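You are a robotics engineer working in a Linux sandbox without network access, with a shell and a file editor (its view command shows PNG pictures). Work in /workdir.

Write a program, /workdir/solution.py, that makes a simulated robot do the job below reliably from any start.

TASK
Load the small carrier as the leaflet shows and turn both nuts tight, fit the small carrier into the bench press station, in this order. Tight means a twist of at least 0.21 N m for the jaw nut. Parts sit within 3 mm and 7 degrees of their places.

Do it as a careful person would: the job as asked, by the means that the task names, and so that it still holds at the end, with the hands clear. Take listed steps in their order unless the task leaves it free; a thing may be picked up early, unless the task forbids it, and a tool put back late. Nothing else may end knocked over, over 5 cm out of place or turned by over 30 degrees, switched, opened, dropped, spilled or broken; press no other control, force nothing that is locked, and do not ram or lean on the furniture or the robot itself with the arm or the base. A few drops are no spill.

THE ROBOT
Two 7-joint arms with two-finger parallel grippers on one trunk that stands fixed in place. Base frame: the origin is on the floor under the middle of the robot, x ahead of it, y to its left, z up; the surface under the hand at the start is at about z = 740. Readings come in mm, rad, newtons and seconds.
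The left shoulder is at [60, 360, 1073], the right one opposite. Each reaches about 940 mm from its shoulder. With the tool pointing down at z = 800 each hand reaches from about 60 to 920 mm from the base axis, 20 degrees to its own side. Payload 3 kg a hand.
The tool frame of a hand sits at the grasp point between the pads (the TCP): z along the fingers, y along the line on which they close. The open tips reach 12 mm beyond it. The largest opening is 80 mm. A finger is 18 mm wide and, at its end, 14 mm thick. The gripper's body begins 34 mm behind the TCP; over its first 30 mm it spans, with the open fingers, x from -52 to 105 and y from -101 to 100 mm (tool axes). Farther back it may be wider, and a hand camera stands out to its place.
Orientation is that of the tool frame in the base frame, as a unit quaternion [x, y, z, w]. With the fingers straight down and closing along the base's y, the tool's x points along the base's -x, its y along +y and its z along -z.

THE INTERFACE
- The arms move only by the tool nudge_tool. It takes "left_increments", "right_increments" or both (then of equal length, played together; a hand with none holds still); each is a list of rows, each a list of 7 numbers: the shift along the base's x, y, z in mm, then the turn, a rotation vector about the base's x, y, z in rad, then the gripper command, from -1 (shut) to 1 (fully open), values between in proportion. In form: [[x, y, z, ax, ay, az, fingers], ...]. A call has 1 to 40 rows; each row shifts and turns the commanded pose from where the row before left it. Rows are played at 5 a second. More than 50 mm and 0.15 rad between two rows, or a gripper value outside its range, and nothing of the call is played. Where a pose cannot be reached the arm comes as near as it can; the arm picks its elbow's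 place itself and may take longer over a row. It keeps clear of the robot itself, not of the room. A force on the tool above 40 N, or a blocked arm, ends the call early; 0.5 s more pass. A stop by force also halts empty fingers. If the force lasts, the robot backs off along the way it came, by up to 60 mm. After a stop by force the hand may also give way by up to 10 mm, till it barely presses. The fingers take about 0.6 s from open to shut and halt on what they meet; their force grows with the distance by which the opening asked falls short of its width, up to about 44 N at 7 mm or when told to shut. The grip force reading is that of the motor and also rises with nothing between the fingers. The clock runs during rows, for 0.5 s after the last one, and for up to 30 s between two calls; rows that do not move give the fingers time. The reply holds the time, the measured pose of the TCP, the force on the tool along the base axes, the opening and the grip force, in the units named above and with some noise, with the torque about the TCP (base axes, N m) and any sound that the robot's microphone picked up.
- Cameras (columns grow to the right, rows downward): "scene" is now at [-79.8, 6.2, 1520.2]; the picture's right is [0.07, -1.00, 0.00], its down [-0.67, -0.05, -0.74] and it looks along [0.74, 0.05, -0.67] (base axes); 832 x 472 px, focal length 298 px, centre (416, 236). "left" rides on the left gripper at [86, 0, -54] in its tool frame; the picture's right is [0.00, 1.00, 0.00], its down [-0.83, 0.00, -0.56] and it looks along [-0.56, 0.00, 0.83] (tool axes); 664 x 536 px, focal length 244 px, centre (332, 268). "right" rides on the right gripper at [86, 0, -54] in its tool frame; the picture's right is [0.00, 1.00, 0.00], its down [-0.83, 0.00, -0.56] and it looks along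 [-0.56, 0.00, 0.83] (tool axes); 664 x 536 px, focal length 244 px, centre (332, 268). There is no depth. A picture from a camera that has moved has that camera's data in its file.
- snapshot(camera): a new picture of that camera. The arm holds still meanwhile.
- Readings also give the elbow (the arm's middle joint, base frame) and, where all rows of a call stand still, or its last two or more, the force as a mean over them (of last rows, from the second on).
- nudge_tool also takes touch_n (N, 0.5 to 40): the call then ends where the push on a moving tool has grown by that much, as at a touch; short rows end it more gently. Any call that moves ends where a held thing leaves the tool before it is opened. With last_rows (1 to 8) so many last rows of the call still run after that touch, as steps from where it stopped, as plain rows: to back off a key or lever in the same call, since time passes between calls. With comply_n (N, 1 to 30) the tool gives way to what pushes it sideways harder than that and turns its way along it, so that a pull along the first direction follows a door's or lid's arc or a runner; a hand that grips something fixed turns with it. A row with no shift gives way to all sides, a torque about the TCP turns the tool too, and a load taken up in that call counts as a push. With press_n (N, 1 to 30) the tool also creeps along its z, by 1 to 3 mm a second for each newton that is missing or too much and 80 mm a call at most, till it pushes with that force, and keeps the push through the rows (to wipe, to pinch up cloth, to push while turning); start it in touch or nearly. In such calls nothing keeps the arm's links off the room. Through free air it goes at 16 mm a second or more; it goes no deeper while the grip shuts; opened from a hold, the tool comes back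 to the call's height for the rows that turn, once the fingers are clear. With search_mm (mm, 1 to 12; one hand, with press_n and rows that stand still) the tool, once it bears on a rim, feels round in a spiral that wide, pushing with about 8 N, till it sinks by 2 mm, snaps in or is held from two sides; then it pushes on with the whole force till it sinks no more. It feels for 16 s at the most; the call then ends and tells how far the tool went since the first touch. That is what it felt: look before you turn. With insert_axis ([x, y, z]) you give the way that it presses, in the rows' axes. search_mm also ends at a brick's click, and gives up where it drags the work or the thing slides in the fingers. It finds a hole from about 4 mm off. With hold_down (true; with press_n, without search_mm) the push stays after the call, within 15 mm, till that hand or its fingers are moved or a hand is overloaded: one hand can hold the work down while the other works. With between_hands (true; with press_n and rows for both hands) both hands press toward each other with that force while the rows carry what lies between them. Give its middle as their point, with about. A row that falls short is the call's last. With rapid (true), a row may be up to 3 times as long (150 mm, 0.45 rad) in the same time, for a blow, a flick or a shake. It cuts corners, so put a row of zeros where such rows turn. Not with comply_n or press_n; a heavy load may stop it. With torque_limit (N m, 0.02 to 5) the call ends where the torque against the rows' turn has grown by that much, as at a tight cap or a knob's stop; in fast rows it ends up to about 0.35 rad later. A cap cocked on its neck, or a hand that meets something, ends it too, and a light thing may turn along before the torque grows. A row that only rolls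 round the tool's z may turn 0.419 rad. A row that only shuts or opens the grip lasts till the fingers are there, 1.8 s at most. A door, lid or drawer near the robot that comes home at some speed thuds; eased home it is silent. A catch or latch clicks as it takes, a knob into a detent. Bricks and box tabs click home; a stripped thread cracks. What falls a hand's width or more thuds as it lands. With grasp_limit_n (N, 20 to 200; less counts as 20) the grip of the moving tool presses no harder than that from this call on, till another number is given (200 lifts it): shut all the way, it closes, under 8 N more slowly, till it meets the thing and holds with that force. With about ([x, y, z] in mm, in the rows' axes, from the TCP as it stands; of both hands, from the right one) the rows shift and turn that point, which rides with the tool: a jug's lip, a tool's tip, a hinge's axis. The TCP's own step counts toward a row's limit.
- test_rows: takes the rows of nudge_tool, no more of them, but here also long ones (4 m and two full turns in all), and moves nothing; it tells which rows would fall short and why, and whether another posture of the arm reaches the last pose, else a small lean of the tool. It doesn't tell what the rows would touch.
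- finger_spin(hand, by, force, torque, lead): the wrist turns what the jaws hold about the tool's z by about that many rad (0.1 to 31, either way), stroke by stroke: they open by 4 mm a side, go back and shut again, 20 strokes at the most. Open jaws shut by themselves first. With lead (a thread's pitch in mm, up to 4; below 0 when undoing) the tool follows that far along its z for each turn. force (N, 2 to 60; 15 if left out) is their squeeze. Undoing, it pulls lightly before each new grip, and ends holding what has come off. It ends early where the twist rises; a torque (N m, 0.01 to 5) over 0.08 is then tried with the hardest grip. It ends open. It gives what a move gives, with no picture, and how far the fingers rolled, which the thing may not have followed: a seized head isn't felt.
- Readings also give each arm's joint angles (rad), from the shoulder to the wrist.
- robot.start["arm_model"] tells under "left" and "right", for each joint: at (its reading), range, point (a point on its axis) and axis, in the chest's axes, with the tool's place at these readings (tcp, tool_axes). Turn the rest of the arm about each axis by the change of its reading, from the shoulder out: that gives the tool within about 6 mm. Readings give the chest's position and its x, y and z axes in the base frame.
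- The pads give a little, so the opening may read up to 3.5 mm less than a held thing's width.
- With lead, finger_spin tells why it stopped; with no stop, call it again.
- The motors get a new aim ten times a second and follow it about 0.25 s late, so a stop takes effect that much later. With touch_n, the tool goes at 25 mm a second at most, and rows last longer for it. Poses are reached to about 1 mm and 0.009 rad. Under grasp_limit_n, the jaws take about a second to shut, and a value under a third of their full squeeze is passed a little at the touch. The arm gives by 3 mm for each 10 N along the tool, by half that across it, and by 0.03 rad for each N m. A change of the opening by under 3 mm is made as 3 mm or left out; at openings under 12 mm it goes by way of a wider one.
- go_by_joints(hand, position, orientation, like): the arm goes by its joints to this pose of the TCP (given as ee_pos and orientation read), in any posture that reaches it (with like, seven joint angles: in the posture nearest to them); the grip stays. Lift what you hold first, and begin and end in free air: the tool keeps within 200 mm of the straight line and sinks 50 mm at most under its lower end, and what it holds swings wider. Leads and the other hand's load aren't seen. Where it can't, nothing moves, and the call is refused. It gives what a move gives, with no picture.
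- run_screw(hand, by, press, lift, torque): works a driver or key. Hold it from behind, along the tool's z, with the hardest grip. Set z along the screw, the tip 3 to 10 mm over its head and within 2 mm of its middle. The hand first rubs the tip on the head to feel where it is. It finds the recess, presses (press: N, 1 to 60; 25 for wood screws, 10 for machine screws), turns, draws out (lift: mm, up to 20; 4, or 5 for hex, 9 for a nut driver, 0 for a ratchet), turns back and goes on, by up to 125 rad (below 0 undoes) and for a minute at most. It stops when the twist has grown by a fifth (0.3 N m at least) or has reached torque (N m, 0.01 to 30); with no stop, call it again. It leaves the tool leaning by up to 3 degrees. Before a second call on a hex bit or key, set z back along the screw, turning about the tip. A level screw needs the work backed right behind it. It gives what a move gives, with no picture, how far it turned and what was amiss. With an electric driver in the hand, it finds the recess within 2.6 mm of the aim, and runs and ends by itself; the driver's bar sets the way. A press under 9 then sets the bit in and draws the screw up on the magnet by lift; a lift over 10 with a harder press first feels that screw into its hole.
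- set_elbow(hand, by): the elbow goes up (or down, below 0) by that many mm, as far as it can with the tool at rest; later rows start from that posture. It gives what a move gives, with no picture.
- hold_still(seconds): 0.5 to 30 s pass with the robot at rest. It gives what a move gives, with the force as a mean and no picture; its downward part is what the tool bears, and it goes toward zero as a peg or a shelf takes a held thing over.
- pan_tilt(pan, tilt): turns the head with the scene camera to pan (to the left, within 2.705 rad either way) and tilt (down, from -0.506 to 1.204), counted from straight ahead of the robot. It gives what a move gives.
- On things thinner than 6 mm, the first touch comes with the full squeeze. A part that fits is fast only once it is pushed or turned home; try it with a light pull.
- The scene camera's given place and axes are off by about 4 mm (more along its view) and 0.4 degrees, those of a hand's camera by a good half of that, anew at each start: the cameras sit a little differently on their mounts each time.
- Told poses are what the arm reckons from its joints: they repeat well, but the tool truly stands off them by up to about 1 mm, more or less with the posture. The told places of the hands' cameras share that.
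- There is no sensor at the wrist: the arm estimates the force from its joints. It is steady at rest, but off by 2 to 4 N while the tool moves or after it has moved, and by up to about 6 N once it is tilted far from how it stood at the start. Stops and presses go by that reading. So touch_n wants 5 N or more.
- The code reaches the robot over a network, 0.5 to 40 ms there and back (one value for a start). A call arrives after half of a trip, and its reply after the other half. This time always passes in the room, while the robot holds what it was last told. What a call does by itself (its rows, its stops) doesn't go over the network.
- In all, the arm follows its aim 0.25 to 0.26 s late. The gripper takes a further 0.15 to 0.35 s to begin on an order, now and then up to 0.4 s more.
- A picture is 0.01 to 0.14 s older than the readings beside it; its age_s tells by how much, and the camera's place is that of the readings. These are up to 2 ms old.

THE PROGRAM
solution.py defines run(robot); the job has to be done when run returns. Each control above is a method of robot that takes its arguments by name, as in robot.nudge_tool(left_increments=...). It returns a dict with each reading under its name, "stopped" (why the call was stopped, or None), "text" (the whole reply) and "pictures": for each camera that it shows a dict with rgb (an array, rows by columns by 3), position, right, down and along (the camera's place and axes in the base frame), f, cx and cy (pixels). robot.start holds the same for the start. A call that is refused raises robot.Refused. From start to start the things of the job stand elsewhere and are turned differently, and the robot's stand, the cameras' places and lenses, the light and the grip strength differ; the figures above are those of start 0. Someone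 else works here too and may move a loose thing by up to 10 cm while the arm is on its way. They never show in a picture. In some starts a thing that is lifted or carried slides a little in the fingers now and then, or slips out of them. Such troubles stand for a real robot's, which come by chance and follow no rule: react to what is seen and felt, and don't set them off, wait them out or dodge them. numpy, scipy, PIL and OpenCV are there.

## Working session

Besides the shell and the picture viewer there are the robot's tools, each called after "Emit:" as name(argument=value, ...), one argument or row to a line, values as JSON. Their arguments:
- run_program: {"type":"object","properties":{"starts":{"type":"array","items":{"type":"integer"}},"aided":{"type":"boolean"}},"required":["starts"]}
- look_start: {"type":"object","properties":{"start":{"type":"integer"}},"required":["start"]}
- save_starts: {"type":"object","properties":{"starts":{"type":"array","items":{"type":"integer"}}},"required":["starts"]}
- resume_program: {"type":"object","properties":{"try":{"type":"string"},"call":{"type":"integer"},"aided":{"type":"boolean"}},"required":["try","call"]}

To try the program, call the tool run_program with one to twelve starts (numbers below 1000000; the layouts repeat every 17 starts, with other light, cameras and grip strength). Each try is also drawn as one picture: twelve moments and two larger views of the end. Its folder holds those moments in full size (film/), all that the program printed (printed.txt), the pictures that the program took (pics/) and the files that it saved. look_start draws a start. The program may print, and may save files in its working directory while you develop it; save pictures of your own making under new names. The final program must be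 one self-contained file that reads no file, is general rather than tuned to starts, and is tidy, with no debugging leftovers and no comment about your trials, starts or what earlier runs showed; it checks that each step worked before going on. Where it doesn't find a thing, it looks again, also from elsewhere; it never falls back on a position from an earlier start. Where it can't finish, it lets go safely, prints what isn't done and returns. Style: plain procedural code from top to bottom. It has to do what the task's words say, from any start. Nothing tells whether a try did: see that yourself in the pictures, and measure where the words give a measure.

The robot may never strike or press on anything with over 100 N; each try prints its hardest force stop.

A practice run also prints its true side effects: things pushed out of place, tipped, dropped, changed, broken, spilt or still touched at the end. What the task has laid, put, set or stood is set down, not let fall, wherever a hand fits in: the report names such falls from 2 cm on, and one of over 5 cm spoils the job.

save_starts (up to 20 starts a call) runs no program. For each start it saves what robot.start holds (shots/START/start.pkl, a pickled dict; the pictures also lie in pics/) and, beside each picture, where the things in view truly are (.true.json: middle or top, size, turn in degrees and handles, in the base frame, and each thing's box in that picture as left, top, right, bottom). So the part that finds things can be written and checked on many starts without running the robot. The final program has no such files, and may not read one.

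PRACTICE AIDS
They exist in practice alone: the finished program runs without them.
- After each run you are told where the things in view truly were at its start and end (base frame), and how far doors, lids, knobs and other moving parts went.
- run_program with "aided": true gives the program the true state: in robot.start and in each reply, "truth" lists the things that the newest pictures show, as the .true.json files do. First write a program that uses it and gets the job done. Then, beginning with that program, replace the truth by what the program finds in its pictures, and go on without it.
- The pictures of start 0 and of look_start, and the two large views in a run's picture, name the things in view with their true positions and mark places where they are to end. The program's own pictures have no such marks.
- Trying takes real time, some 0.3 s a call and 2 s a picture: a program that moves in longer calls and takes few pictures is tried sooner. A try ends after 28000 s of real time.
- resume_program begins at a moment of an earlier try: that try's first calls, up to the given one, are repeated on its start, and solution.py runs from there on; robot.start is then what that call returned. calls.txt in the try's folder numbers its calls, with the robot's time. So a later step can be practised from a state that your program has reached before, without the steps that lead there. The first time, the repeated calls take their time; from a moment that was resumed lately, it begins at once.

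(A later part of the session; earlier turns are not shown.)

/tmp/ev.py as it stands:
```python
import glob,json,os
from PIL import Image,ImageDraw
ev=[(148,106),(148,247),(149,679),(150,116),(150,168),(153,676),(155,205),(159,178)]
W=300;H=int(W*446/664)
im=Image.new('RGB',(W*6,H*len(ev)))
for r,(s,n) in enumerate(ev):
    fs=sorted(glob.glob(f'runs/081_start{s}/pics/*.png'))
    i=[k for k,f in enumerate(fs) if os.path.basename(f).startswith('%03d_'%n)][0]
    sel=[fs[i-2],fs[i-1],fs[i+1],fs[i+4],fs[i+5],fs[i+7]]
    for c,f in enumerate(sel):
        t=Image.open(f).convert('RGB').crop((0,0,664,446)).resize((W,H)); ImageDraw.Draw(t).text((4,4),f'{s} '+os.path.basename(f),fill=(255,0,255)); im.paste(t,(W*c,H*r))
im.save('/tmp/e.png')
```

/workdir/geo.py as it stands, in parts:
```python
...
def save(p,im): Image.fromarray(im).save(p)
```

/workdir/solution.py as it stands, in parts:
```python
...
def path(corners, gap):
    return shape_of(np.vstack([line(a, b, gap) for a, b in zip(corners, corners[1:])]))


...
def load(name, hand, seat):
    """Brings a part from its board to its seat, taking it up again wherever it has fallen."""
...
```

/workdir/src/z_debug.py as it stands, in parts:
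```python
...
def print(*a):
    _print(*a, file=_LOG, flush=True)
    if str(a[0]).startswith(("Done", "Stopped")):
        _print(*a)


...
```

View /tmp/e.png

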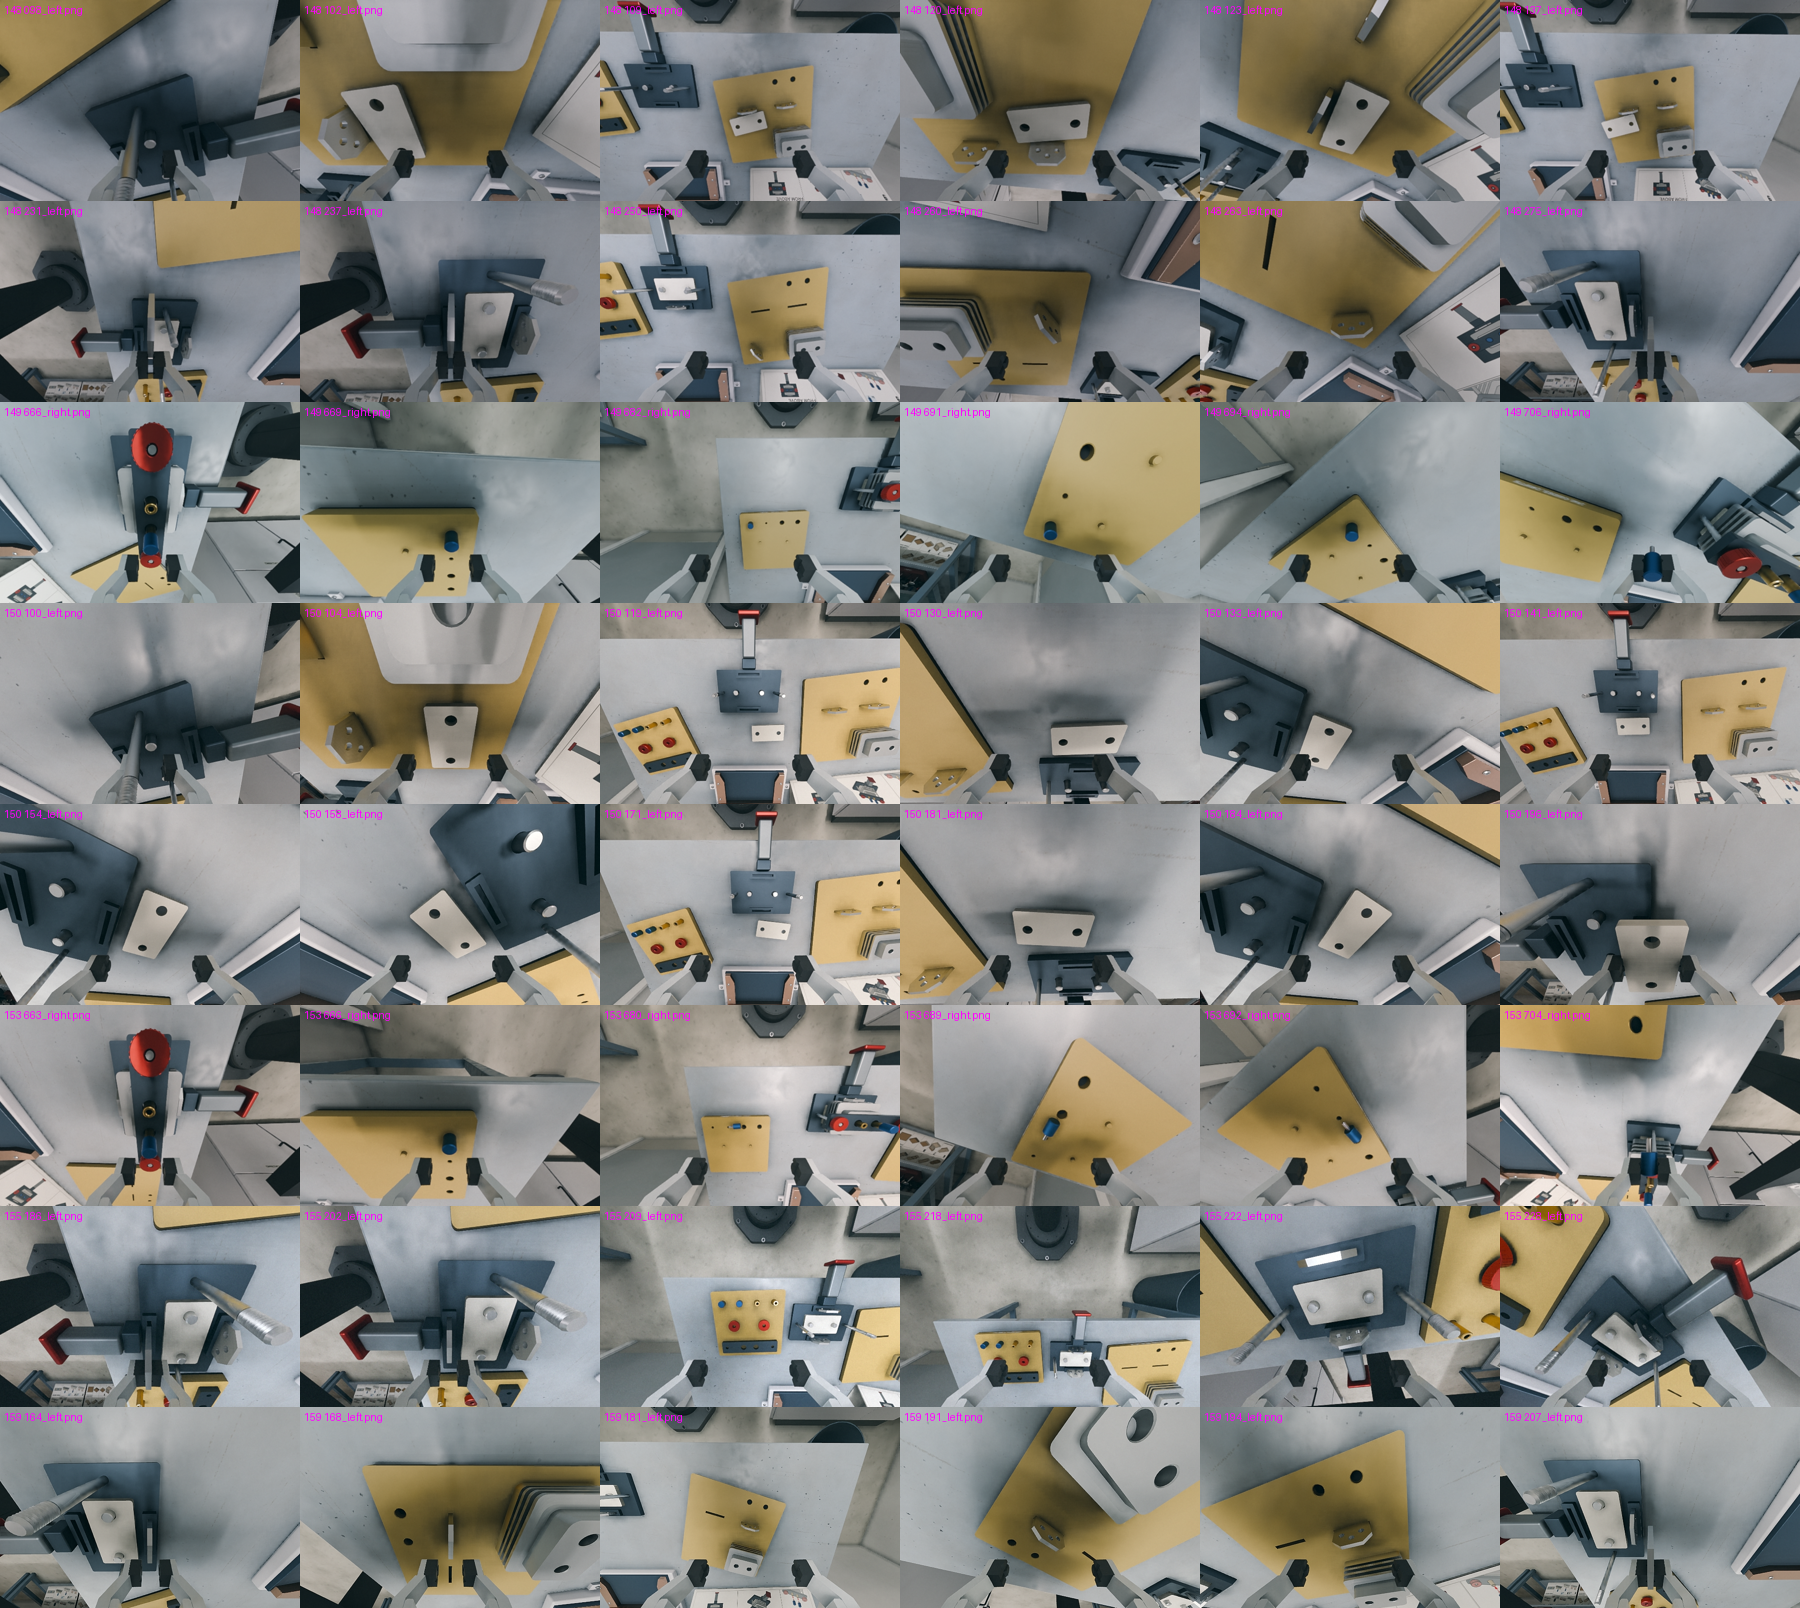

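```bash
cd /workdir && cmp solution.py old/solution_v9.py && grep -n "#" solution.py | head -60; grep -n -i "trial\|earlier\|debug\|start [0-9]\|print(" solution.py; sed -n 1,20p solution.py
```

```text
21:# ---------------------------------------------------------------- poses
69:# ---------------------------------------------------------------- shapes
70:# A shape has edges (a point and a direction in each row), rods (x, y, radius, bottom, top),
71:# whose outline depends on where they are seen from, and convex solids, as planes and as corners.
230:# ---------------------------------------------------------------- matching shapes to pictures
231:# A view has the picture, the camera's pose and lens, and the solids that may hide a thing.
420:# ---------------------------------------------------------------- arms
426:WIDER, LOOSE = 17.0, 10.0   # how far beyond a part's width the fingers open, to look at it and to let it go
428:rig = {}    # the robot, its last readings, the openings asked of its hands and the poses of their cameras
633:# ---------------------------------------------------------------- keeping clear
634:# A relief is a map of the heights of what stands on the bench, one cell for each square mm.
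693:# ---------------------------------------------------------------- the job's things
694:# A part is gripped across its own x, with the camera on the side of its y.
695:# body: half x, half y, bottom and top of what the fingers close on; grip: the TCP over the part's bottom;
696:# entry: how far over its seat it first meets the stack; rest: how far over it the hand lets go;
697:# fallen: the turns at which it comes to rest when it doesn't stand.
715:# The leaflet's order: name, kind, hand, place on that hand's board, seat in the carrier (x, y, z, yaw).
734:JAW_AT_NUTS = 31.0      # the x on its board at which the jaw comes close to the nuts
735:JAW_TOP = 84.0          # in the carrier
736:NUT_RUN = 7.5           # from where a nut rests on its stud's tip down to the jaw
738:TWIST = 0.22            # N m
739:NUT_SQUEEZE = 38.0      # N
741:# In the press's axes: its bed, the carrier's places along x, and the room that its column and head take.
746:# Poses of the tool: on a part, on a part that is to be tipped up, and on the carrier, which tips about CAP.
755:bench = {}      # the poses of the press, the boards and the carrier
756:waiting = {}    # the parts on the boards: kind, board and place on it
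757:loaded = {}     # the parts in the carrier: kind and seat
758:held = {}       # the part in the fingers: kind, width, pose in the tool frame and whether it dangles
811:# ---------------------------------------------------------------- finding things
1000:# ---------------------------------------------------------------- choosing a grip
1001:# A hold is a part's pose in the tool frame.
1112:# ---------------------------------------------------------------- loading
1369:# ---------------------------------------------------------------- the carrier on the bench
1405:# ---------------------------------------------------------------- nuts
1505:# ---------------------------------------------------------------- the press
1591:# ---------------------------------------------------------------- the job
372:def likeliest(trials, count):
373:    """The poses of the best trials (merit, pose), no more than two of them at one place."""
375:    for _, pose in sorted(trials, key=lambda trial: -trial[0]):
383:    trials = []
387:        trials += [(merit[k], shift(*shifts[k]) @ pose) for k in {merit.argmax(), len(shifts) // 2}]
388:    best = max(likeliest(trials, 10), key=lambda start: fit(views, shape, start, spread)[1])
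906:                for trials, score in [(together, merit.mean(0))] + [(alone, single) for single in merit]:
907:                    trials.append((score.max(), shift(*shifts[score.argmax()]) @ pose))
1619:        print("Done: the carrier is loaded, its nuts are tight and it stands in the press.")
1621:        print(f"Stopped: {trouble}. Not done: {', '.join(left_to_do)}.")
"""Loads the small carrier, tightens its nuts and fits it into the bench press.

Things are found by matching edge models of them to the pictures of the hand cameras.
Lengths are in mm, angles in degrees, and a pose is a 4 x 4 matrix in the base frame.
"""
import contextlib
import functools
import itertools

import cv2
import numpy as np
from scipy.ndimage import gaussian_filter1d, maximum_filter, maximum_filter1d
from scipy.spatial import ConvexHull
from scipy.spatial.transform import Rotation

TABLE = 740.0
SHOULDER = {"left": np.array([60.0, 360.0, 1073.0]), "right": np.array([60.0, -360.0, 1073.0])}
SIDE = {"left": 1, "right": -1}
```

Emit:
run_program(
  starts=[160,161,162,163,164,165,166,167,168,169,170,171],
)

```text
start 160: the program ran to its end; ended at 1005 s after 684 calls; force stops 0; side effects: none; picture: runs/082_start160/film.png
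truly, at the start (base frame, mm): small carrier middle [720.0, 102.0, 789.0], turned -118.0 degrees; carrier dowel middle [596.0, 465.0, 757.0], turned -95.0 degrees; side plate middle [654.0, 435.0, 767.0], turned -95.0 degrees; carrier dowel middle [593.0, 420.0, 757.0], turned -95.0 degrees; side plate middle [646.0, 335.0, 767.0], turned -95.0 degrees; nylon pad middle [749.0, 314.0, 758.0], turned -95.0 degrees; finned head middle [760.0, 438.0, 781.0], turned -95.0 degrees; clamp jaw middle [797.0, -175.0, 763.0], turned -102.0 degrees; short guide middle [687.0, -84.0, 764.0], turned -102.0 degrees; guide drift middle [668.0, -170.0, 761.0], turned -102.0 degrees; short guide middle [678.0, -127.0, 764.0], turned -102.0 degrees; guide drift middle [659.0, -213.0, 761.0], turned -102.0 degrees; jaw nut middle [740.0, -122.0, 765.0], turned -102.0 degrees; jaw nut middle [723.0, -200.0, 765.0], turned -102.0 degrees; bench press station top [910.0, 90.0, 770.0], turned -90.0 degrees; jaw board middle [736.0, -162.0, 752.0], turned -102.0 degrees
truly, at the end (base frame, mm): small carrier middle [910.0, 91.0, 819.0], turned -90.0 degrees; side plate middle [916.0, 91.0, 796.0], turned -90.0 degrees; nylon pad middle [960.0, 91.0, 786.0], turned -90.0 degrees; finned head middle [961.0, 90.0, 817.0], turned -89.0 degrees; clamp jaw middle [960.0, 91.0, 849.0], turned -89.0 degrees; short guide middle [960.0, 108.0, 850.0], turned -89.0 degrees; guide drift middle [960.0, 108.0, 873.0], turned -90.0 degrees; short guide middle [961.0, 72.0, 850.0], turned -89.0 degrees; guide drift middle [961.0, 72.0, 873.0], turned -81.0 degrees; jaw nut middle [960.0, 25.0, 861.0], turned -179.0 degrees; jaw nut middle [959.0, 157.0, 861.0], turned -158.0 degrees; bench press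 station top [910.0, 90.0, 770.0], turned -90.0 degrees; head board middle [695.0, 381.0, 747.0], turned -95.0 degrees
Done: the carrier is loaded, its nuts are tight and it stands in the press.

start 161: the program ran to its end; ended at 1119 s after 728 calls; force stops 0; side effects: none; picture: runs/082_start161/film.png
truly, at the start (base frame, mm): small carrier middle [677.0, 41.0, 789.0], turned -93.0 degrees; carrier dowel middle [615.0, 440.0, 757.0], turned -73.0 degrees; side plate middle [679.0, 433.0, 767.0], turned -73.0 degrees; carrier dowel middle [628.0, 397.0, 757.0], turned -73.0 degrees; side plate middle [708.0, 337.0, 767.0], turned -73.0 degrees; nylon pad middle [812.0, 356.0, 758.0], turned -73.0 degrees; finned head middle [776.0, 475.0, 781.0], turned -73.0 degrees; clamp jaw middle [873.0, -209.0, 763.0], turned -112.0 degrees; short guide middle [779.0, -101.0, 764.0], turned -112.0 degrees; guide drift middle [746.0, -183.0, 761.0], turned -112.0 degrees; short guide middle [763.0, -142.0, 764.0], turned -112.0 degrees; guide drift middle [730.0, -224.0, 761.0], turned -112.0 degrees; jaw nut middle [825.0, -147.0, 765.0], turned -112.0 degrees; jaw nut middle [796.0, -222.0, 765.0], turned -112.0 degrees; bench press station top [910.0, 90.0, 770.0], turned -90.0 degrees; head board middle [737.0, 398.0, 747.0], turned -73.0 degrees
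truly, at the end (base frame, mm): small carrier middle [910.0, 90.0, 819.0], turned -90.0 degrees; side plate middle [916.0, 90.0, 796.0], turned -90.0 degrees; nylon pad middle [959.0, 90.0, 786.0], turned -90.0 degrees; finned head middle [960.0, 90.0, 817.0], turned -90.0 degrees; clamp jaw middle [960.0, 90.0, 849.0], turned -90.0 degrees; short guide middle [960.0, 108.0, 850.0], turned -89.0 degrees; guide drift middle [960.0, 108.0, 873.0], turned -90.0 degrees; short guide middle [960.0, 72.0, 850.0], turned -89.0 degrees; guide drift middle [960.0, 72.0, 873.0], turned -89.0 degrees; jaw nut middle [959.0, 24.0, 861.0], turned -174.0 degrees; jaw nut middle [959.0, 156.0, 861.0], turned -169.0 degrees; bench press station top [910.0, 90.0, 770.0], turned -90.0 degrees; head board middle [737.0, 398.0, 747.0], turned -73.0 degrees
Done: the carrier is loaded, its nuts are tight and it stands in the press.

start 162: the program ran to its end; ended at 1049 s after 708 calls; force stops 0; side effects: none; picture: runs/082_start162/film.png
truly, at the start (base frame, mm): small carrier middle [707.0, 99.0, 789.0], turned -114.0 degrees; carrier dowel middle [602.0, 453.0, 757.0], turned -94.0 degrees; side plate middle [661.0, 424.0, 767.0], turned -94.0 degrees; carrier dowel middle [599.0, 408.0, 757.0], turned -94.0 degrees; side plate middle [654.0, 324.0, 767.0], turned -94.0 degrees; nylon pad middle [758.0, 305.0, 758.0], turned -94.0 degrees; finned head middle [766.0, 429.0, 781.0], turned -94.0 degrees; clamp jaw middle [852.0, -151.0, 763.0], turned -85.0 degrees; short guide middle [720.0, -95.0, 764.0], turned -85.0 degrees; guide drift middle [727.0, -183.0, 761.0], turned -85.0 degrees; short guide middle [723.0, -139.0, 764.0], turned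 -85.0 degrees; guide drift middle [730.0, -226.0, 761.0], turned -85.0 degrees; jaw nut middle [782.0, -116.0, 765.0], turned -85.0 degrees; jaw nut middle [788.0, -196.0, 765.0], turned -85.0 degrees; bench press station top [910.0, 90.0, 770.0], turned -90.0 degrees; jaw board middle [790.0, -155.0, 752.0], turned -85.0 degrees
truly, at the end (base frame, mm): small carrier middle [911.0, 90.0, 819.0], turned -90.0 degrees; side plate middle [916.0, 90.0, 796.0], turned -90.0 degrees; nylon pad middle [960.0, 91.0, 786.0], turned -89.0 degrees; finned head middle [960.0, 90.0, 817.0], turned -90.0 degrees; clamp jaw middle [960.0, 90.0, 849.0], turned -89.0 degrees; short guide middle [960.0, 108.0, 850.0], turned -89.0 degrees; guide drift middle [960.0, 109.0, 873.0], turned -90.0 degrees; short guide middle [960.0, 72.0, 850.0], turned -89.0 degrees; guide drift middle [960.0, 72.0, 873.0], turned -89.0 degrees; jaw nut middle [961.0, 24.0, 861.0], turned -166.0 degrees; jaw nut middle [960.0, 156.0, 861.0], turned -161.0 degrees; bench press station top [910.0, 90.0, 770.0], turned -90.0 degrees; head board middle [702.0, 371.0, 747.0], turned -94.0 degrees
Done: the carrier is loaded, its nuts are tight and it stands in the press.

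start 163: the program ran to its end; ended at 1029 s after 705 calls; force stops 0; side effects: none; picture: runs/082_start163/film.png
truly, at the start (base frame, mm): small carrier middle [741.0, 86.0, 789.0], turned -81.0 degrees; carrier dowel middle [620.0, 402.0, 757.0], turned -74.0 degrees; side plate middle [685.0, 395.0, 767.0], turned -74.0 degrees; carrier dowel middle [632.0, 359.0, 757.0], turned -74.0 degrees; side plate middle [712.0, 298.0, 767.0], turned -74.0 degrees; nylon pad middle [816.0, 316.0, 758.0], turned -74.0 degrees; finned head middle [782.0, 435.0, 781.0], turned -74.0 degrees; clamp jaw middle [832.0, -147.0, 763.0], turned -87.0 degrees; short guide middle [702.0, -88.0, 764.0], turned -87.0 degrees; guide drift middle [707.0, -176.0, 761.0], turned -87.0 degrees; short guide middle [704.0, -132.0, 764.0], turned -87.0 degrees; guide drift middle [709.0, -220.0, 761.0], turned -87.0 degrees; jaw nut middle [763.0, -111.0, 765.0], turned -87.0 degrees; jaw nut middle [767.0, -191.0, 765.0], turned -87.0 degrees; bench press station top [910.0, 90.0, 770.0], turned -90.0 degrees; head board middle [741.0, 359.0, 747.0], turned -74.0 degrees
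truly, at the end (base frame, mm): small carrier middle [910.0, 91.0, 819.0], turned -89.0 degrees; side plate middle [916.0, 92.0, 796.0], turned -89.0 degrees; nylon pad middle [959.0, 92.0, 786.0], turned -89.0 degrees; finned head middle [960.0, 92.0, 817.0], turned -89.0 degrees; clamp jaw middle [959.0, 92.0, 849.0], turned -90.0 degrees; short guide middle [960.0, 110.0, 850.0], turned -89.0 degrees; guide drift middle [959.0, 110.0, 873.0], turned -89.0 degrees; short guide middle [960.0, 74.0, 850.0], turned -89.0 degrees; guide drift middle [960.0, 75.0, 873.0], turned -90.0 degrees; jaw nut middle [960.0, 26.0, 861.0], turned 173.0 degrees; jaw nut middle [959.0, 158.0, 861.0], turned 180.0 degrees; bench press station top [910.0, 90.0, 770.0], turned -90.0 degrees; head board middle [741.0, 359.0, 747.0], turned -74.0 degrees
Done: the carrier is loaded, its nuts are tight and it stands in the press.

start 164: the program ran to its end; ended at 1106 s after 728 calls; force stops 0; side effects: none; picture: runs/082_start164/film.png
truly, at the start (base frame, mm): small carrier middle [716.0, 66.0, 789.0], turned -93.0 degrees; carrier dowel middle [676.0, 451.0, 757.0], turned -104.0 degrees; side plate middle [728.0, 412.0, 767.0], turned -104.0 degrees; carrier dowel middle [665.0, 408.0, 757.0], turned -104.0 degrees; side plate middle [704.0, 315.0, 767.0], turned -104.0 degrees; nylon pad middle [802.0, 278.0, 758.0], turned -104.0 degrees; finned head middle [833.0, 398.0, 781.0], turned -104.0 degrees; clamp jaw middle [859.0, -196.0, 763.0], turned -110.0 degrees; short guide middle [763.0, -90.0, 764.0], turned -110.0 degrees; guide drift middle [733.0, -173.0, 761.0], turned -110.0 degrees; short guide middle [748.0, -131.0, 764.0],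 turned -110.0 degrees; guide drift middle [717.0, -214.0, 761.0], turned -110.0 degrees; jaw nut middle [810.0, -135.0, 765.0], turned -110.0 degrees; jaw nut middle [783.0, -210.0, 765.0], turned -110.0 degrees; bench press station top [910.0, 90.0, 770.0], turned -90.0 degrees; head board middle [760.0, 353.0, 747.0], turned -104.0 degrees
truly, at the end (base frame, mm): small carrier middle [910.0, 90.0, 819.0], turned -90.0 degrees; side plate middle [915.0, 90.0, 796.0], turned -90.0 degrees; nylon pad middle [959.0, 90.0, 786.0], turned -90.0 degrees; finned head middle [959.0, 90.0, 817.0], turned -91.0 degrees; clamp jaw middle [959.0, 91.0, 849.0], turned -90.0 degrees; short guide middle [959.0, 108.0, 850.0], turned -91.0 degrees; guide drift middle [959.0, 108.0, 873.0], turned -90.0 degrees; short guide middle [959.0, 72.0, 850.0], turned -91.0 degrees; guide drift middle [958.0, 72.0, 873.0], turned -90.0 degrees; jaw nut middle [959.0, 24.0, 861.0], turned -164.0 degrees; jaw nut middle [959.0, 156.0, 861.0], turned -157.0 degrees; bench press station top [910.0, 90.0, 770.0], turned -90.0 degrees; head board middle [759.0, 353.0, 747.0], turned -104.0 degrees
Done: the carrier is loaded, its nuts are tight and it stands in the press.

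start 165: the program ran to its end; ended at 1018 s after 704 calls; force stops 0; side effects: none; picture: runs/082_start165/film.png
truly, at the start (base frame, mm): small carrier middle [671.0, 99.0, 789.0], turned -103.0 degrees; carrier dowel middle [621.0, 417.0, 757.0], turned -81.0 degrees; side plate middle [684.0, 401.0, 767.0], turned -81.0 degrees; carrier dowel middle [627.0, 373.0, 757.0], turned -81.0 degrees; side plate middle [699.0, 303.0, 767.0], turned -81.0 degrees; nylon pad middle [804.0, 306.0, 758.0], turned -81.0 degrees; finned head middle [786.0, 429.0, 781.0], turned -81.0 degrees; clamp jaw middle [746.0, -119.0, 763.0], turned -83.0 degrees; short guide middle [612.0, -69.0, 764.0], turned -83.0 degrees; guide drift middle [623.0, -156.0, 761.0], turned -83.0 degrees; short guide middle [617.0, -113.0, 764.0], turned -83.0 degrees; guide drift middle [628.0, -200.0, 761.0], turned -83.0 degrees; jaw nut middle [675.0, -87.0, 765.0], turned -83.0 degrees; jaw nut middle [684.0, -167.0, 765.0], turned -83.0 degrees; bench press station top [910.0, 90.0, 770.0], turned -90.0 degrees; jaw board middle [685.0, -127.0, 752.0], turned -83.0 degrees
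truly, at the end (base frame, mm): small carrier middle [910.0, 90.0, 819.0], turned -90.0 degrees; side plate middle [916.0, 90.0, 796.0], turned -89.0 degrees; nylon pad middle [960.0, 89.0, 786.0], turned -90.0 degrees; finned head middle [960.0, 89.0, 817.0], turned -90.0 degrees; clamp jaw middle [960.0, 90.0, 849.0], turned -90.0 degrees; short guide middle [960.0, 107.0, 850.0], turned -91.0 degrees; guide drift middle [960.0, 107.0, 873.0], turned -102.0 degrees; short guide middle [961.0, 71.0, 850.0], turned -90.0 degrees; guide drift middle [961.0, 71.0, 873.0], turned -90.0 degrees; jaw nut middle [960.0, 24.0, 861.0], turned -152.0 degrees; jaw nut middle [960.0, 156.0, 861.0], turned -146.0 degrees; bench press station top [910.0, 90.0, 770.0], turned -90.0 degrees; head board middle [736.0, 359.0, 747.0], turned -81.0 degrees
Done: the carrier is loaded, its nuts are tight and it stands in the press.

start 166: the program ran to its end; ended at 1052 s after 715 calls; force stops 0; side effects: none; picture: runs/082_start166/film.png
truly, at the start (base frame, mm): small carrier middle [652.0, 48.0, 789.0], turned -86.0 degrees; carrier dowel middle [588.0, 388.0, 757.0], turned -60.0 degrees; side plate middle [653.0, 396.0, 767.0], turned -60.0 degrees; carrier dowel middle [611.0, 349.0, 757.0], turned -60.0 degrees; side plate middle [703.0, 309.0, 767.0], turned -60.0 degrees; nylon pad middle [800.0, 351.0, 758.0], turned -60.0 degrees; finned head middle [738.0, 459.0, 781.0], turned -60.0 degrees; clamp jaw middle [853.0, -176.0, 763.0], turned -87.0 degrees; short guide middle [723.0, -116.0, 764.0], turned -87.0 degrees; guide drift middle [727.0, -204.0, 761.0], turned -87.0 degrees; short guide middle [725.0, -160.0, 764.0], turned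 -87.0 degrees; guide drift middle [729.0, -247.0, 761.0], turned -87.0 degrees; jaw nut middle [784.0, -139.0, 765.0], turned -87.0 degrees; jaw nut middle [787.0, -219.0, 765.0], turned -87.0 degrees; bench press station top [910.0, 90.0, 770.0], turned -90.0 degrees; head board middle [717.0, 375.0, 747.0], turned -60.0 degrees
truly, at the end (base frame, mm): small carrier middle [911.0, 90.0, 819.0], turned -90.0 degrees; side plate middle [916.0, 90.0, 796.0], turned -90.0 degrees; nylon pad middle [960.0, 89.0, 786.0], turned -90.0 degrees; finned head middle [960.0, 90.0, 817.0], turned -90.0 degrees; clamp jaw middle [961.0, 91.0, 849.0], turned -90.0 degrees; short guide middle [960.0, 108.0, 850.0], turned -90.0 degrees; guide drift middle [959.0, 108.0, 873.0], turned -90.0 degrees; short guide middle [959.0, 72.0, 850.0], turned -89.0 degrees; guide drift middle [959.0, 72.0, 873.0], turned -89.0 degrees; jaw nut middle [960.0, 24.0, 861.0], turned -147.0 degrees; jaw nut middle [960.0, 156.0, 861.0], turned -142.0 degrees; bench press station top [910.0, 90.0, 770.0], turned -90.0 degrees; head board middle [717.0, 375.0, 747.0], turned -60.0 degrees
Done: the carrier is loaded, its nuts are tight and it stands in the press.

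start 167: the program ran to its end; ended at 1117 s after 742 calls; force stops 0; side effects: none; picture: runs/082_start167/film.png
truly, at the start (base frame, mm): small carrier middle [665.0, 57.0, 789.0], turned -98.0 degrees; carrier dowel middle [612.0, 431.0, 757.0], turned -83.0 degrees; side plate middle [674.0, 413.0, 767.0], turned -83.0 degrees; carrier dowel middle [617.0, 386.0, 757.0], turned -83.0 degrees; side plate middle [686.0, 314.0, 767.0], turned -83.0 degrees; nylon pad middle [791.0, 314.0, 758.0], turned -83.0 degrees; finned head middle [777.0, 437.0, 781.0], turned -83.0 degrees; clamp jaw middle [856.0, -164.0, 763.0], turned -75.0 degrees; short guide middle [716.0, -134.0, 764.0], turned -75.0 degrees; guide drift middle [739.0, -218.0, 761.0], turned -75.0 degrees; short guide middle [728.0, -176.0, 764.0], turned -75.0 degrees; guide drift middle [751.0, -261.0, 761.0], turned -75.0 degrees; jaw nut middle [781.0, -143.0, 765.0], turned -75.0 degrees; jaw nut middle [802.0, -220.0, 765.0], turned -75.0 degrees; bench press station top [910.0, 90.0, 770.0], turned -90.0 degrees; jaw board middle [796.0, -180.0, 752.0], turned -75.0 degrees
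truly, at the end (base frame, mm): small carrier middle [909.0, 90.0, 819.0], turned -90.0 degrees; side plate middle [914.0, 90.0, 796.0], turned -90.0 degrees; nylon pad middle [959.0, 90.0, 786.0], turned -90.0 degrees; finned head middle [958.0, 91.0, 817.0], turned -90.0 degrees; clamp jaw middle [958.0, 91.0, 849.0], turned -90.0 degrees; short guide middle [958.0, 108.0, 850.0], turned -90.0 degrees; guide drift middle [957.0, 109.0, 873.0], turned -90.0 degrees; short guide middle [958.0, 73.0, 850.0], turned -90.0 degrees; guide drift middle [958.0, 73.0, 873.0], turned -90.0 degrees; jaw nut middle [958.0, 24.0, 861.0], turned -143.0 degrees; jaw nut middle [958.0, 156.0, 861.0], turned -139.0 degrees; bench press station top [910.0, 90.0, 770.0], turned -90.0 degrees; head board middle [725.0, 368.0, 747.0], turned -83.0 degrees
Done: the carrier is loaded, its nuts are tight and it stands in the press.

start 168: the program ran to its end; ended at 1025 s after 701 calls; force stops 0; side effects: none; picture: runs/082_start168/film.png
truly, at the start (base frame, mm): small carrier middle [707.0, 98.0, 789.0], turned -102.0 degrees; carrier dowel middle [664.0, 511.0, 757.0], turned -115.0 degrees; side plate middle [707.0, 463.0, 767.0], turned -115.0 degrees; carrier dowel middle [645.0, 470.0, 757.0], turned -115.0 degrees; side plate middle [665.0, 372.0, 767.0], turned -115.0 degrees; nylon pad middle [755.0, 317.0, 758.0], turned -115.0 degrees; finned head middle [807.0, 429.0, 781.0], turned -115.0 degrees; clamp jaw middle [868.0, -174.0, 763.0], turned -99.0 degrees; short guide middle [752.0, -90.0, 764.0], turned -99.0 degrees; guide drift middle [739.0, -177.0, 761.0], turned -99.0 degrees; short guide middle [746.0, -133.0, 764.0],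 turned -99.0 degrees; guide drift middle [733.0, -220.0, 761.0], turned -99.0 degrees; jaw nut middle [808.0, -124.0, 765.0], turned -99.0 degrees; jaw nut middle [796.0, -204.0, 765.0], turned -99.0 degrees; bench press station top [910.0, 90.0, 770.0], turned -90.0 degrees; head board middle [727.0, 398.0, 747.0], turned -115.0 degrees
truly, at the end (base frame, mm): small carrier middle [910.0, 91.0, 819.0], turned -89.0 degrees; side plate middle [916.0, 91.0, 796.0], turned -89.0 degrees; nylon pad middle [960.0, 92.0, 786.0], turned -89.0 degrees; finned head middle [960.0, 91.0, 817.0], turned -89.0 degrees; clamp jaw middle [961.0, 91.0, 849.0], turned -89.0 degrees; short guide middle [960.0, 109.0, 850.0], turned -89.0 degrees; guide drift middle [960.0, 109.0, 873.0], turned -90.0 degrees; short guide middle [960.0, 73.0, 850.0], turned -90.0 degrees; guide drift middle [960.0, 74.0, 873.0], turned -90.0 degrees; jaw nut middle [961.0, 26.0, 861.0], turned -147.0 degrees; jaw nut middle [959.0, 158.0, 861.0], turned -140.0 degrees; bench press station top [910.0, 90.0, 770.0], turned -90.0 degrees; head board middle [727.0, 398.0, 747.0], turned -115.0 degrees
Done: the carrier is loaded, its nuts are tight and it stands in the press.

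start 169: the program ran to its end; ended at 1012 s after 694 calls; force stops 0; side effects: none; picture: runs/082_start169/film.png
truly, at the start (base frame, mm): small carrier middle [724.0, 79.0, 789.0], turned -106.0 degrees; carrier dowel middle [668.0, 429.0, 757.0], turned -87.0 degrees; side plate middle [729.0, 407.0, 767.0], turned -87.0 degrees; carrier dowel middle [670.0, 384.0, 757.0], turned -87.0 degrees; side plate middle [733.0, 307.0, 767.0], turned -87.0 degrees; nylon pad middle [839.0, 300.0, 758.0], turned -87.0 degrees; finned head middle [833.0, 424.0, 781.0], turned -87.0 degrees; clamp jaw middle [851.0, -208.0, 763.0], turned -93.0 degrees; short guide middle [727.0, -137.0, 764.0], turned -93.0 degrees; guide drift middle [723.0, -225.0, 761.0], turned -93.0 degrees; short guide middle [725.0, -181.0, 764.0], turned -93.0 degrees; guide drift middle [721.0, -268.0, 761.0], turned -93.0 degrees; jaw nut middle [786.0, -165.0, 765.0], turned -93.0 degrees; jaw nut middle [782.0, -245.0, 765.0], turned -93.0 degrees; bench press station top [910.0, 90.0, 770.0], turned -90.0 degrees; jaw board middle [789.0, -205.0, 752.0], turned -93.0 degrees
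truly, at the end (base frame, mm): small carrier middle [911.0, 90.0, 819.0], turned -90.0 degrees; side plate middle [916.0, 90.0, 796.0], turned -90.0 degrees; nylon pad middle [960.0, 90.0, 786.0], turned -90.0 degrees; finned head middle [961.0, 90.0, 817.0], turned -90.0 degrees; clamp jaw middle [961.0, 90.0, 849.0], turned -90.0 degrees; short guide middle [961.0, 108.0, 850.0], turned -89.0 degrees; guide drift middle [960.0, 109.0, 873.0], turned -90.0 degrees; short guide middle [961.0, 72.0, 850.0], turned -89.0 degrees; guide drift middle [961.0, 73.0, 873.0], turned -90.0 degrees; jaw nut middle [961.0, 24.0, 861.0], turned -152.0 degrees; jaw nut middle [960.0, 156.0, 861.0], turned -146.0 degrees; bench press station top [910.0, 90.0, 770.0], turned -90.0 degrees; head board middle [776.0, 359.0, 747.0], turned -87.0 degrees
Done: the carrier is loaded, its nuts are tight and it stands in the press.

start 170: the program ran to its end; ended at 993 s after 684 calls; force stops 0; side effects: none; picture: runs/082_start170/film.png
truly, at the start (base frame, mm): small carrier middle [701.0, 57.0, 789.0], turned -58.0 degrees; carrier dowel middle [657.0, 482.0, 757.0], turned -95.0 degrees; side plate middle [715.0, 452.0, 767.0], turned -95.0 degrees; carrier dowel middle [654.0, 437.0, 757.0], turned -95.0 degrees; side plate middle [707.0, 352.0, 767.0], turned -95.0 degrees; nylon pad middle [811.0, 332.0, 758.0], turned -95.0 degrees; finned head middle [821.0, 456.0, 781.0], turned -95.0 degrees; clamp jaw middle [803.0, -202.0, 763.0], turned -89.0 degrees; short guide middle [675.0, -137.0, 764.0], turned -89.0 degrees; guide drift middle [676.0, -225.0, 761.0], turned -89.0 degrees; short guide middle [675.0, -181.0, 764.0], turned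 -89.0 degrees; guide drift middle [676.0, -269.0, 761.0], turned -89.0 degrees; jaw nut middle [735.0, -162.0, 765.0], turned -89.0 degrees; jaw nut middle [736.0, -242.0, 765.0], turned -89.0 degrees; bench press station top [910.0, 90.0, 770.0], turned -90.0 degrees; head board middle [756.0, 399.0, 747.0], turned -95.0 degrees
truly, at the end (base frame, mm): small carrier middle [911.0, 90.0, 819.0], turned -90.0 degrees; side plate middle [917.0, 90.0, 796.0], turned -90.0 degrees; nylon pad middle [960.0, 90.0, 786.0], turned -90.0 degrees; finned head middle [960.0, 90.0, 817.0], turned -90.0 degrees; clamp jaw middle [961.0, 90.0, 849.0], turned -89.0 degrees; short guide middle [960.0, 108.0, 850.0], turned -89.0 degrees; guide drift middle [959.0, 108.0, 873.0], turned -90.0 degrees; short guide middle [960.0, 72.0, 850.0], turned -90.0 degrees; guide drift middle [960.0, 73.0, 873.0], turned -90.0 degrees; jaw nut middle [961.0, 24.0, 861.0], turned -163.0 degrees; jaw nut middle [960.0, 156.0, 861.0], turned -158.0 degrees; bench press station top [910.0, 90.0, 770.0], turned -90.0 degrees; head board middle [756.0, 399.0, 747.0], turned -95.0 degrees
Done: the carrier is loaded, its nuts are tight and it stands in the press.

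start 171: the program ran to its end; ended at 1031 s after 701 calls; force stops 0; side effects: none; picture: runs/082_start171/film.png
truly, at the start (base frame, mm): small carrier middle [653.0, 122.0, 789.0], turned -89.0 degrees; carrier dowel middle [652.0, 483.0, 757.0], turned -105.0 degrees; side plate middle [703.0, 444.0, 767.0], turned -105.0 degrees; carrier dowel middle [640.0, 440.0, 757.0], turned -105.0 degrees; side plate middle [678.0, 347.0, 767.0], turned -105.0 degrees; nylon pad middle [777.0, 309.0, 758.0], turned -105.0 degrees; finned head middle [808.0, 429.0, 781.0], turned -105.0 degrees; clamp jaw middle [769.0, -145.0, 763.0], turned -107.0 degrees; short guide middle [667.0, -44.0, 764.0], turned -107.0 degrees; guide drift middle [641.0, -128.0, 761.0], turned -107.0 degrees; short guide middle [654.0, -86.0, 764.0], turned -107.0 degrees; guide drift middle [628.0, -170.0, 761.0], turned -107.0 degrees; jaw nut middle [717.0, -87.0, 765.0], turned -107.0 degrees; jaw nut middle [693.0, -163.0, 765.0], turned -107.0 degrees; bench press station top [910.0, 90.0, 770.0], turned -90.0 degrees; head board middle [734.0, 384.0, 747.0], turned -105.0 degrees
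truly, at the end (base frame, mm): small carrier middle [910.0, 89.0, 819.0], turned -90.0 degrees; side plate middle [916.0, 88.0, 796.0], turned -90.0 degrees; nylon pad middle [959.0, 88.0, 786.0], turned -90.0 degrees; finned head middle [960.0, 89.0, 817.0], turned -90.0 degrees; clamp jaw middle [960.0, 89.0, 849.0], turned -90.0 degrees; short guide middle [960.0, 107.0, 850.0], turned -90.0 degrees; guide drift middle [960.0, 107.0, 873.0], turned -90.0 degrees; short guide middle [960.0, 71.0, 850.0], turned -90.0 degrees; guide drift middle [960.0, 70.0, 873.0], turned -89.0 degrees; jaw nut middle [960.0, 23.0, 861.0], turned -173.0 degrees; jaw nut middle [959.0, 155.0, 861.0], turned -165.0 degrees; bench press station top [910.0, 90.0, 770.0], turned -90.0 degrees; head board middle [734.0, 384.0, 747.0], turned -105.0 degrees
Done: the carrier is loaded, its nuts are tight and it stands in the press.
```

```bash
cd /workdir && cmp solution.py runs/082_start171/solution.py && echo same && for s in $(seq 160 171); do python3 - <<EOF
import glob,json,os
d='runs/082_start$s'
hi=[]
for f in sorted(glob.glob(d+'/pics/*.json')):
    if 'true' in f: continue
    j=json.load(open(f))
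    n=os.path.basename(f)
    p=j.get('position')
    if p and 'scene' not in n and p[2]>1030 and int(n[:3])>20: hi.append(n[:-5])
print($s, len(glob.glob(d+'/pics/*.png')), hi)
EOF
done
python3 - <<'EOF'
import glob
from PIL import Image,ImageDraw
im=Image.new('RGB',(4*440,3*400))
for i,s in enumerate(range(160,172)):
    f=sorted(glob.glob(f'/workdir/runs/082_start{s}/pics/*.png'))[-1]
    t=Image.open(f).convert('RGB').crop((112,60,552,460)); ImageDraw.Draw(t).text((4,4),str(s),fill=(255,0,255)); im.paste(t,(440*(i%4),400*(i//4)))
im.save('/tmp/f.png')
EOF
```

```text
same
160 119 []
161 129 ['599_right', '602_right', '605_right', '608_right']
162 122 []
163 122 []
164 130 ['184_left', '188_left', '191_left', '194_left', '197_left']
165 119 []
166 125 []
167 132 ['081_left', '084_left', '088_left', '091_left']
168 122 []
169 121 []
170 119 []
171 122 []
```

View /tmp/f.png

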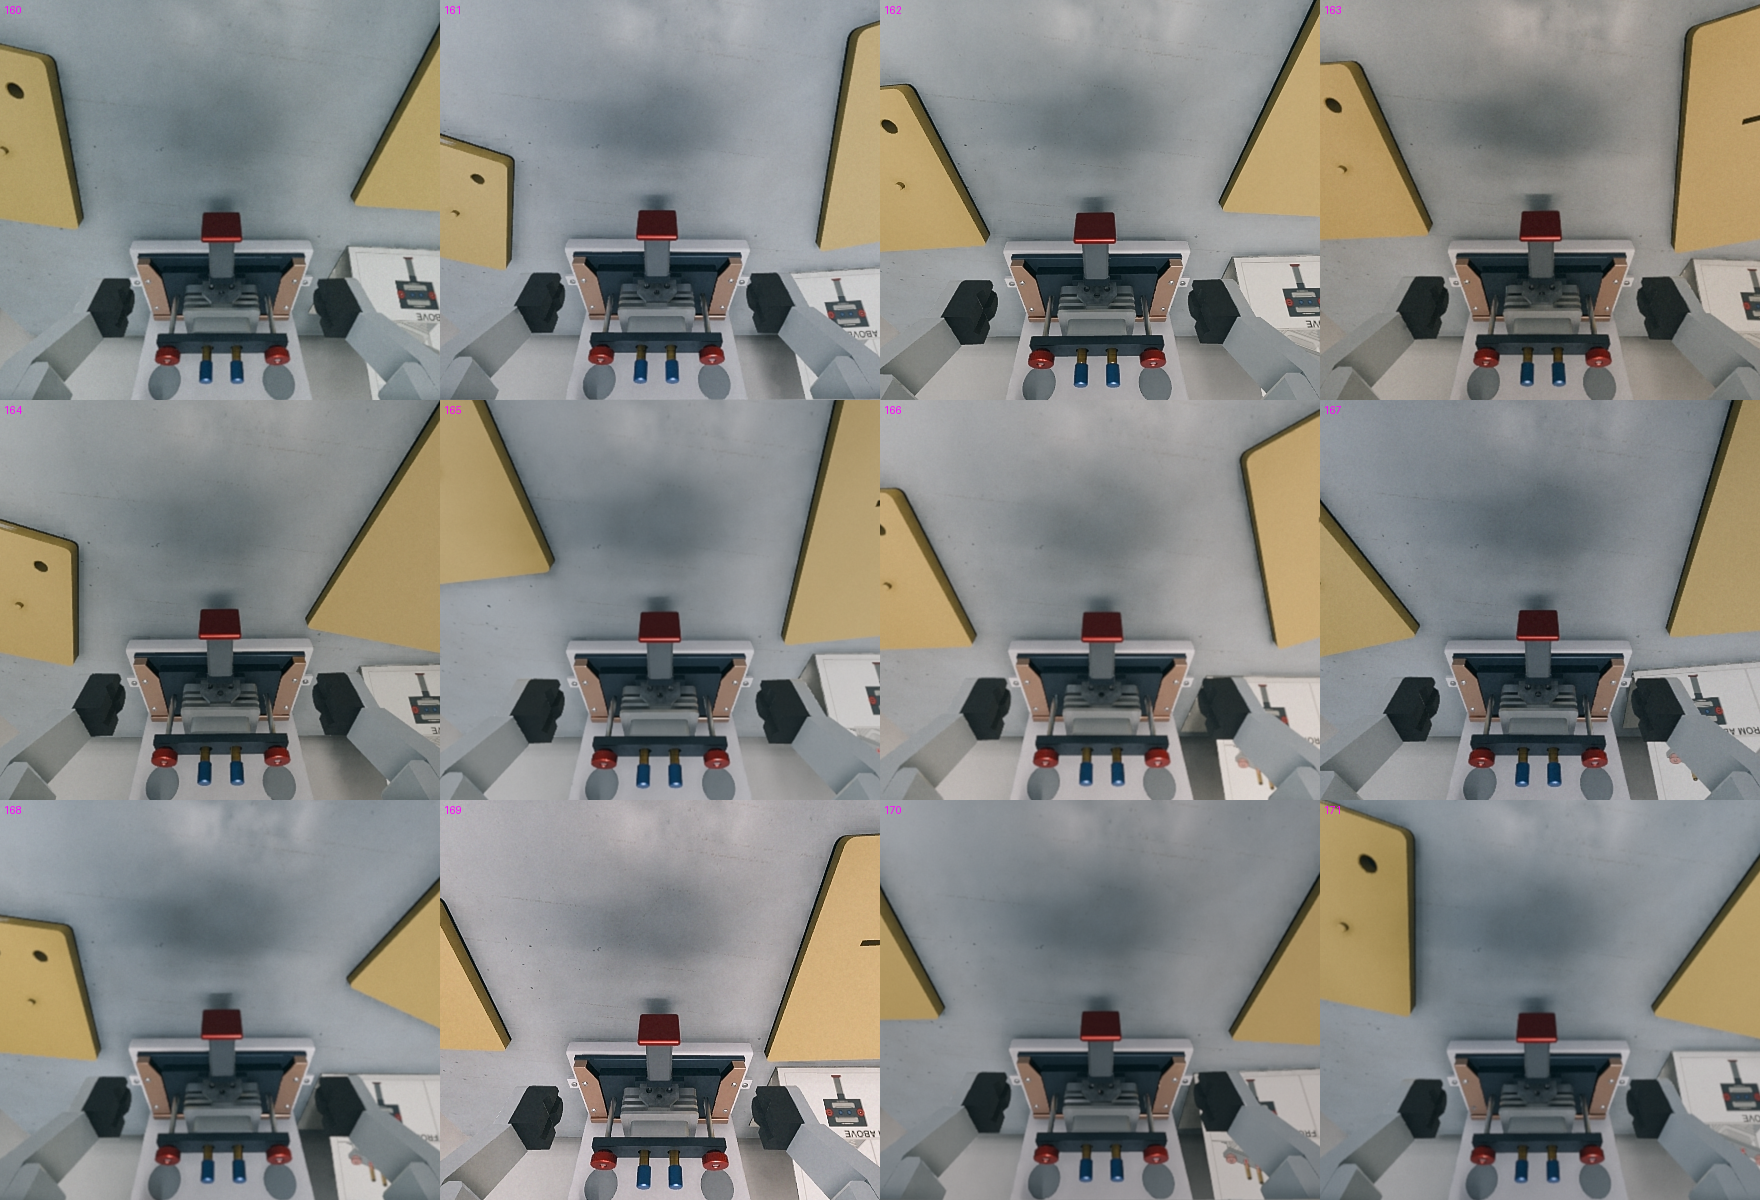

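```bash
cd /workdir && sed -e 's/^ev=.*/ev=[(161,599),(164,184),(167,81)]/' -e 's/081_start/082_start/' /tmp/ev.py > /tmp/ev2.py && python3 /tmp/ev2.py
```

```text
(no output)
```

View /tmp/e.png

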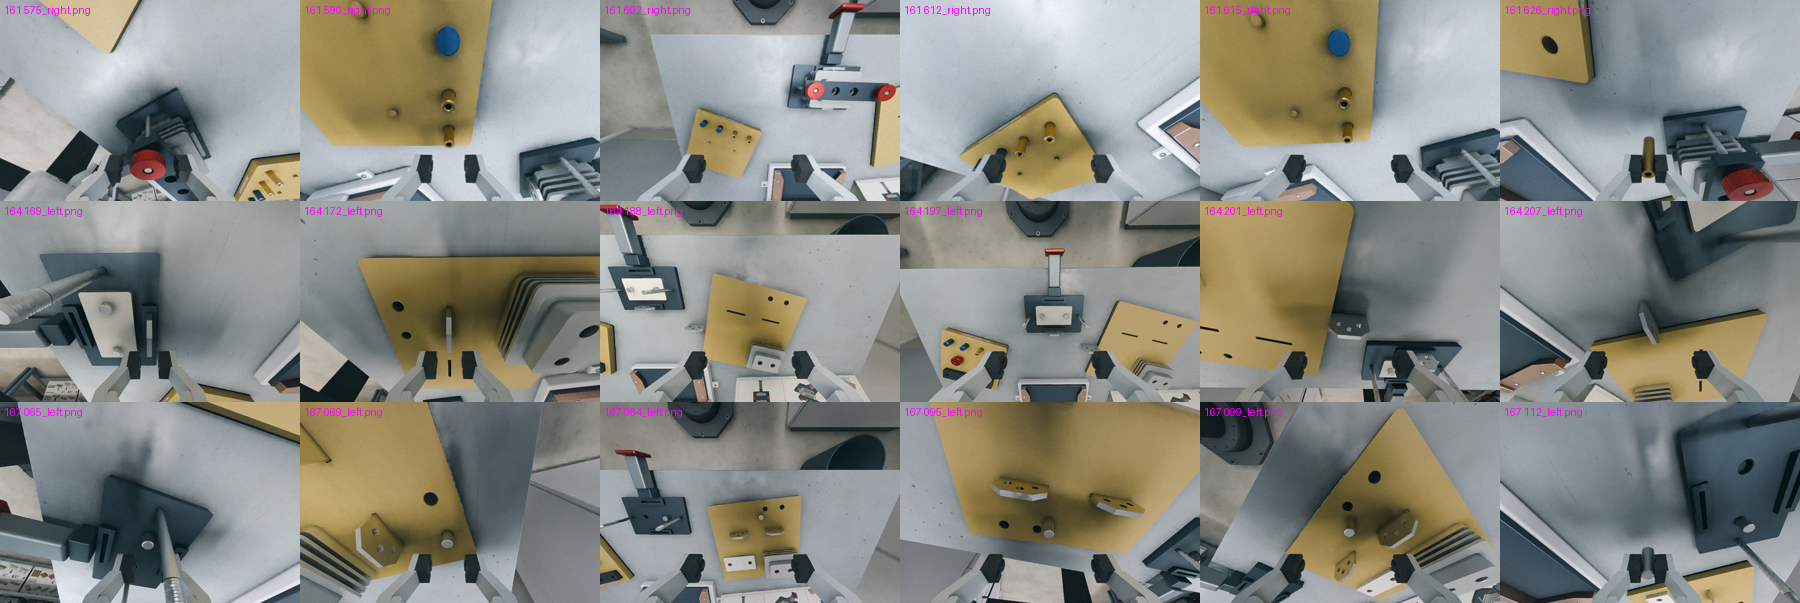

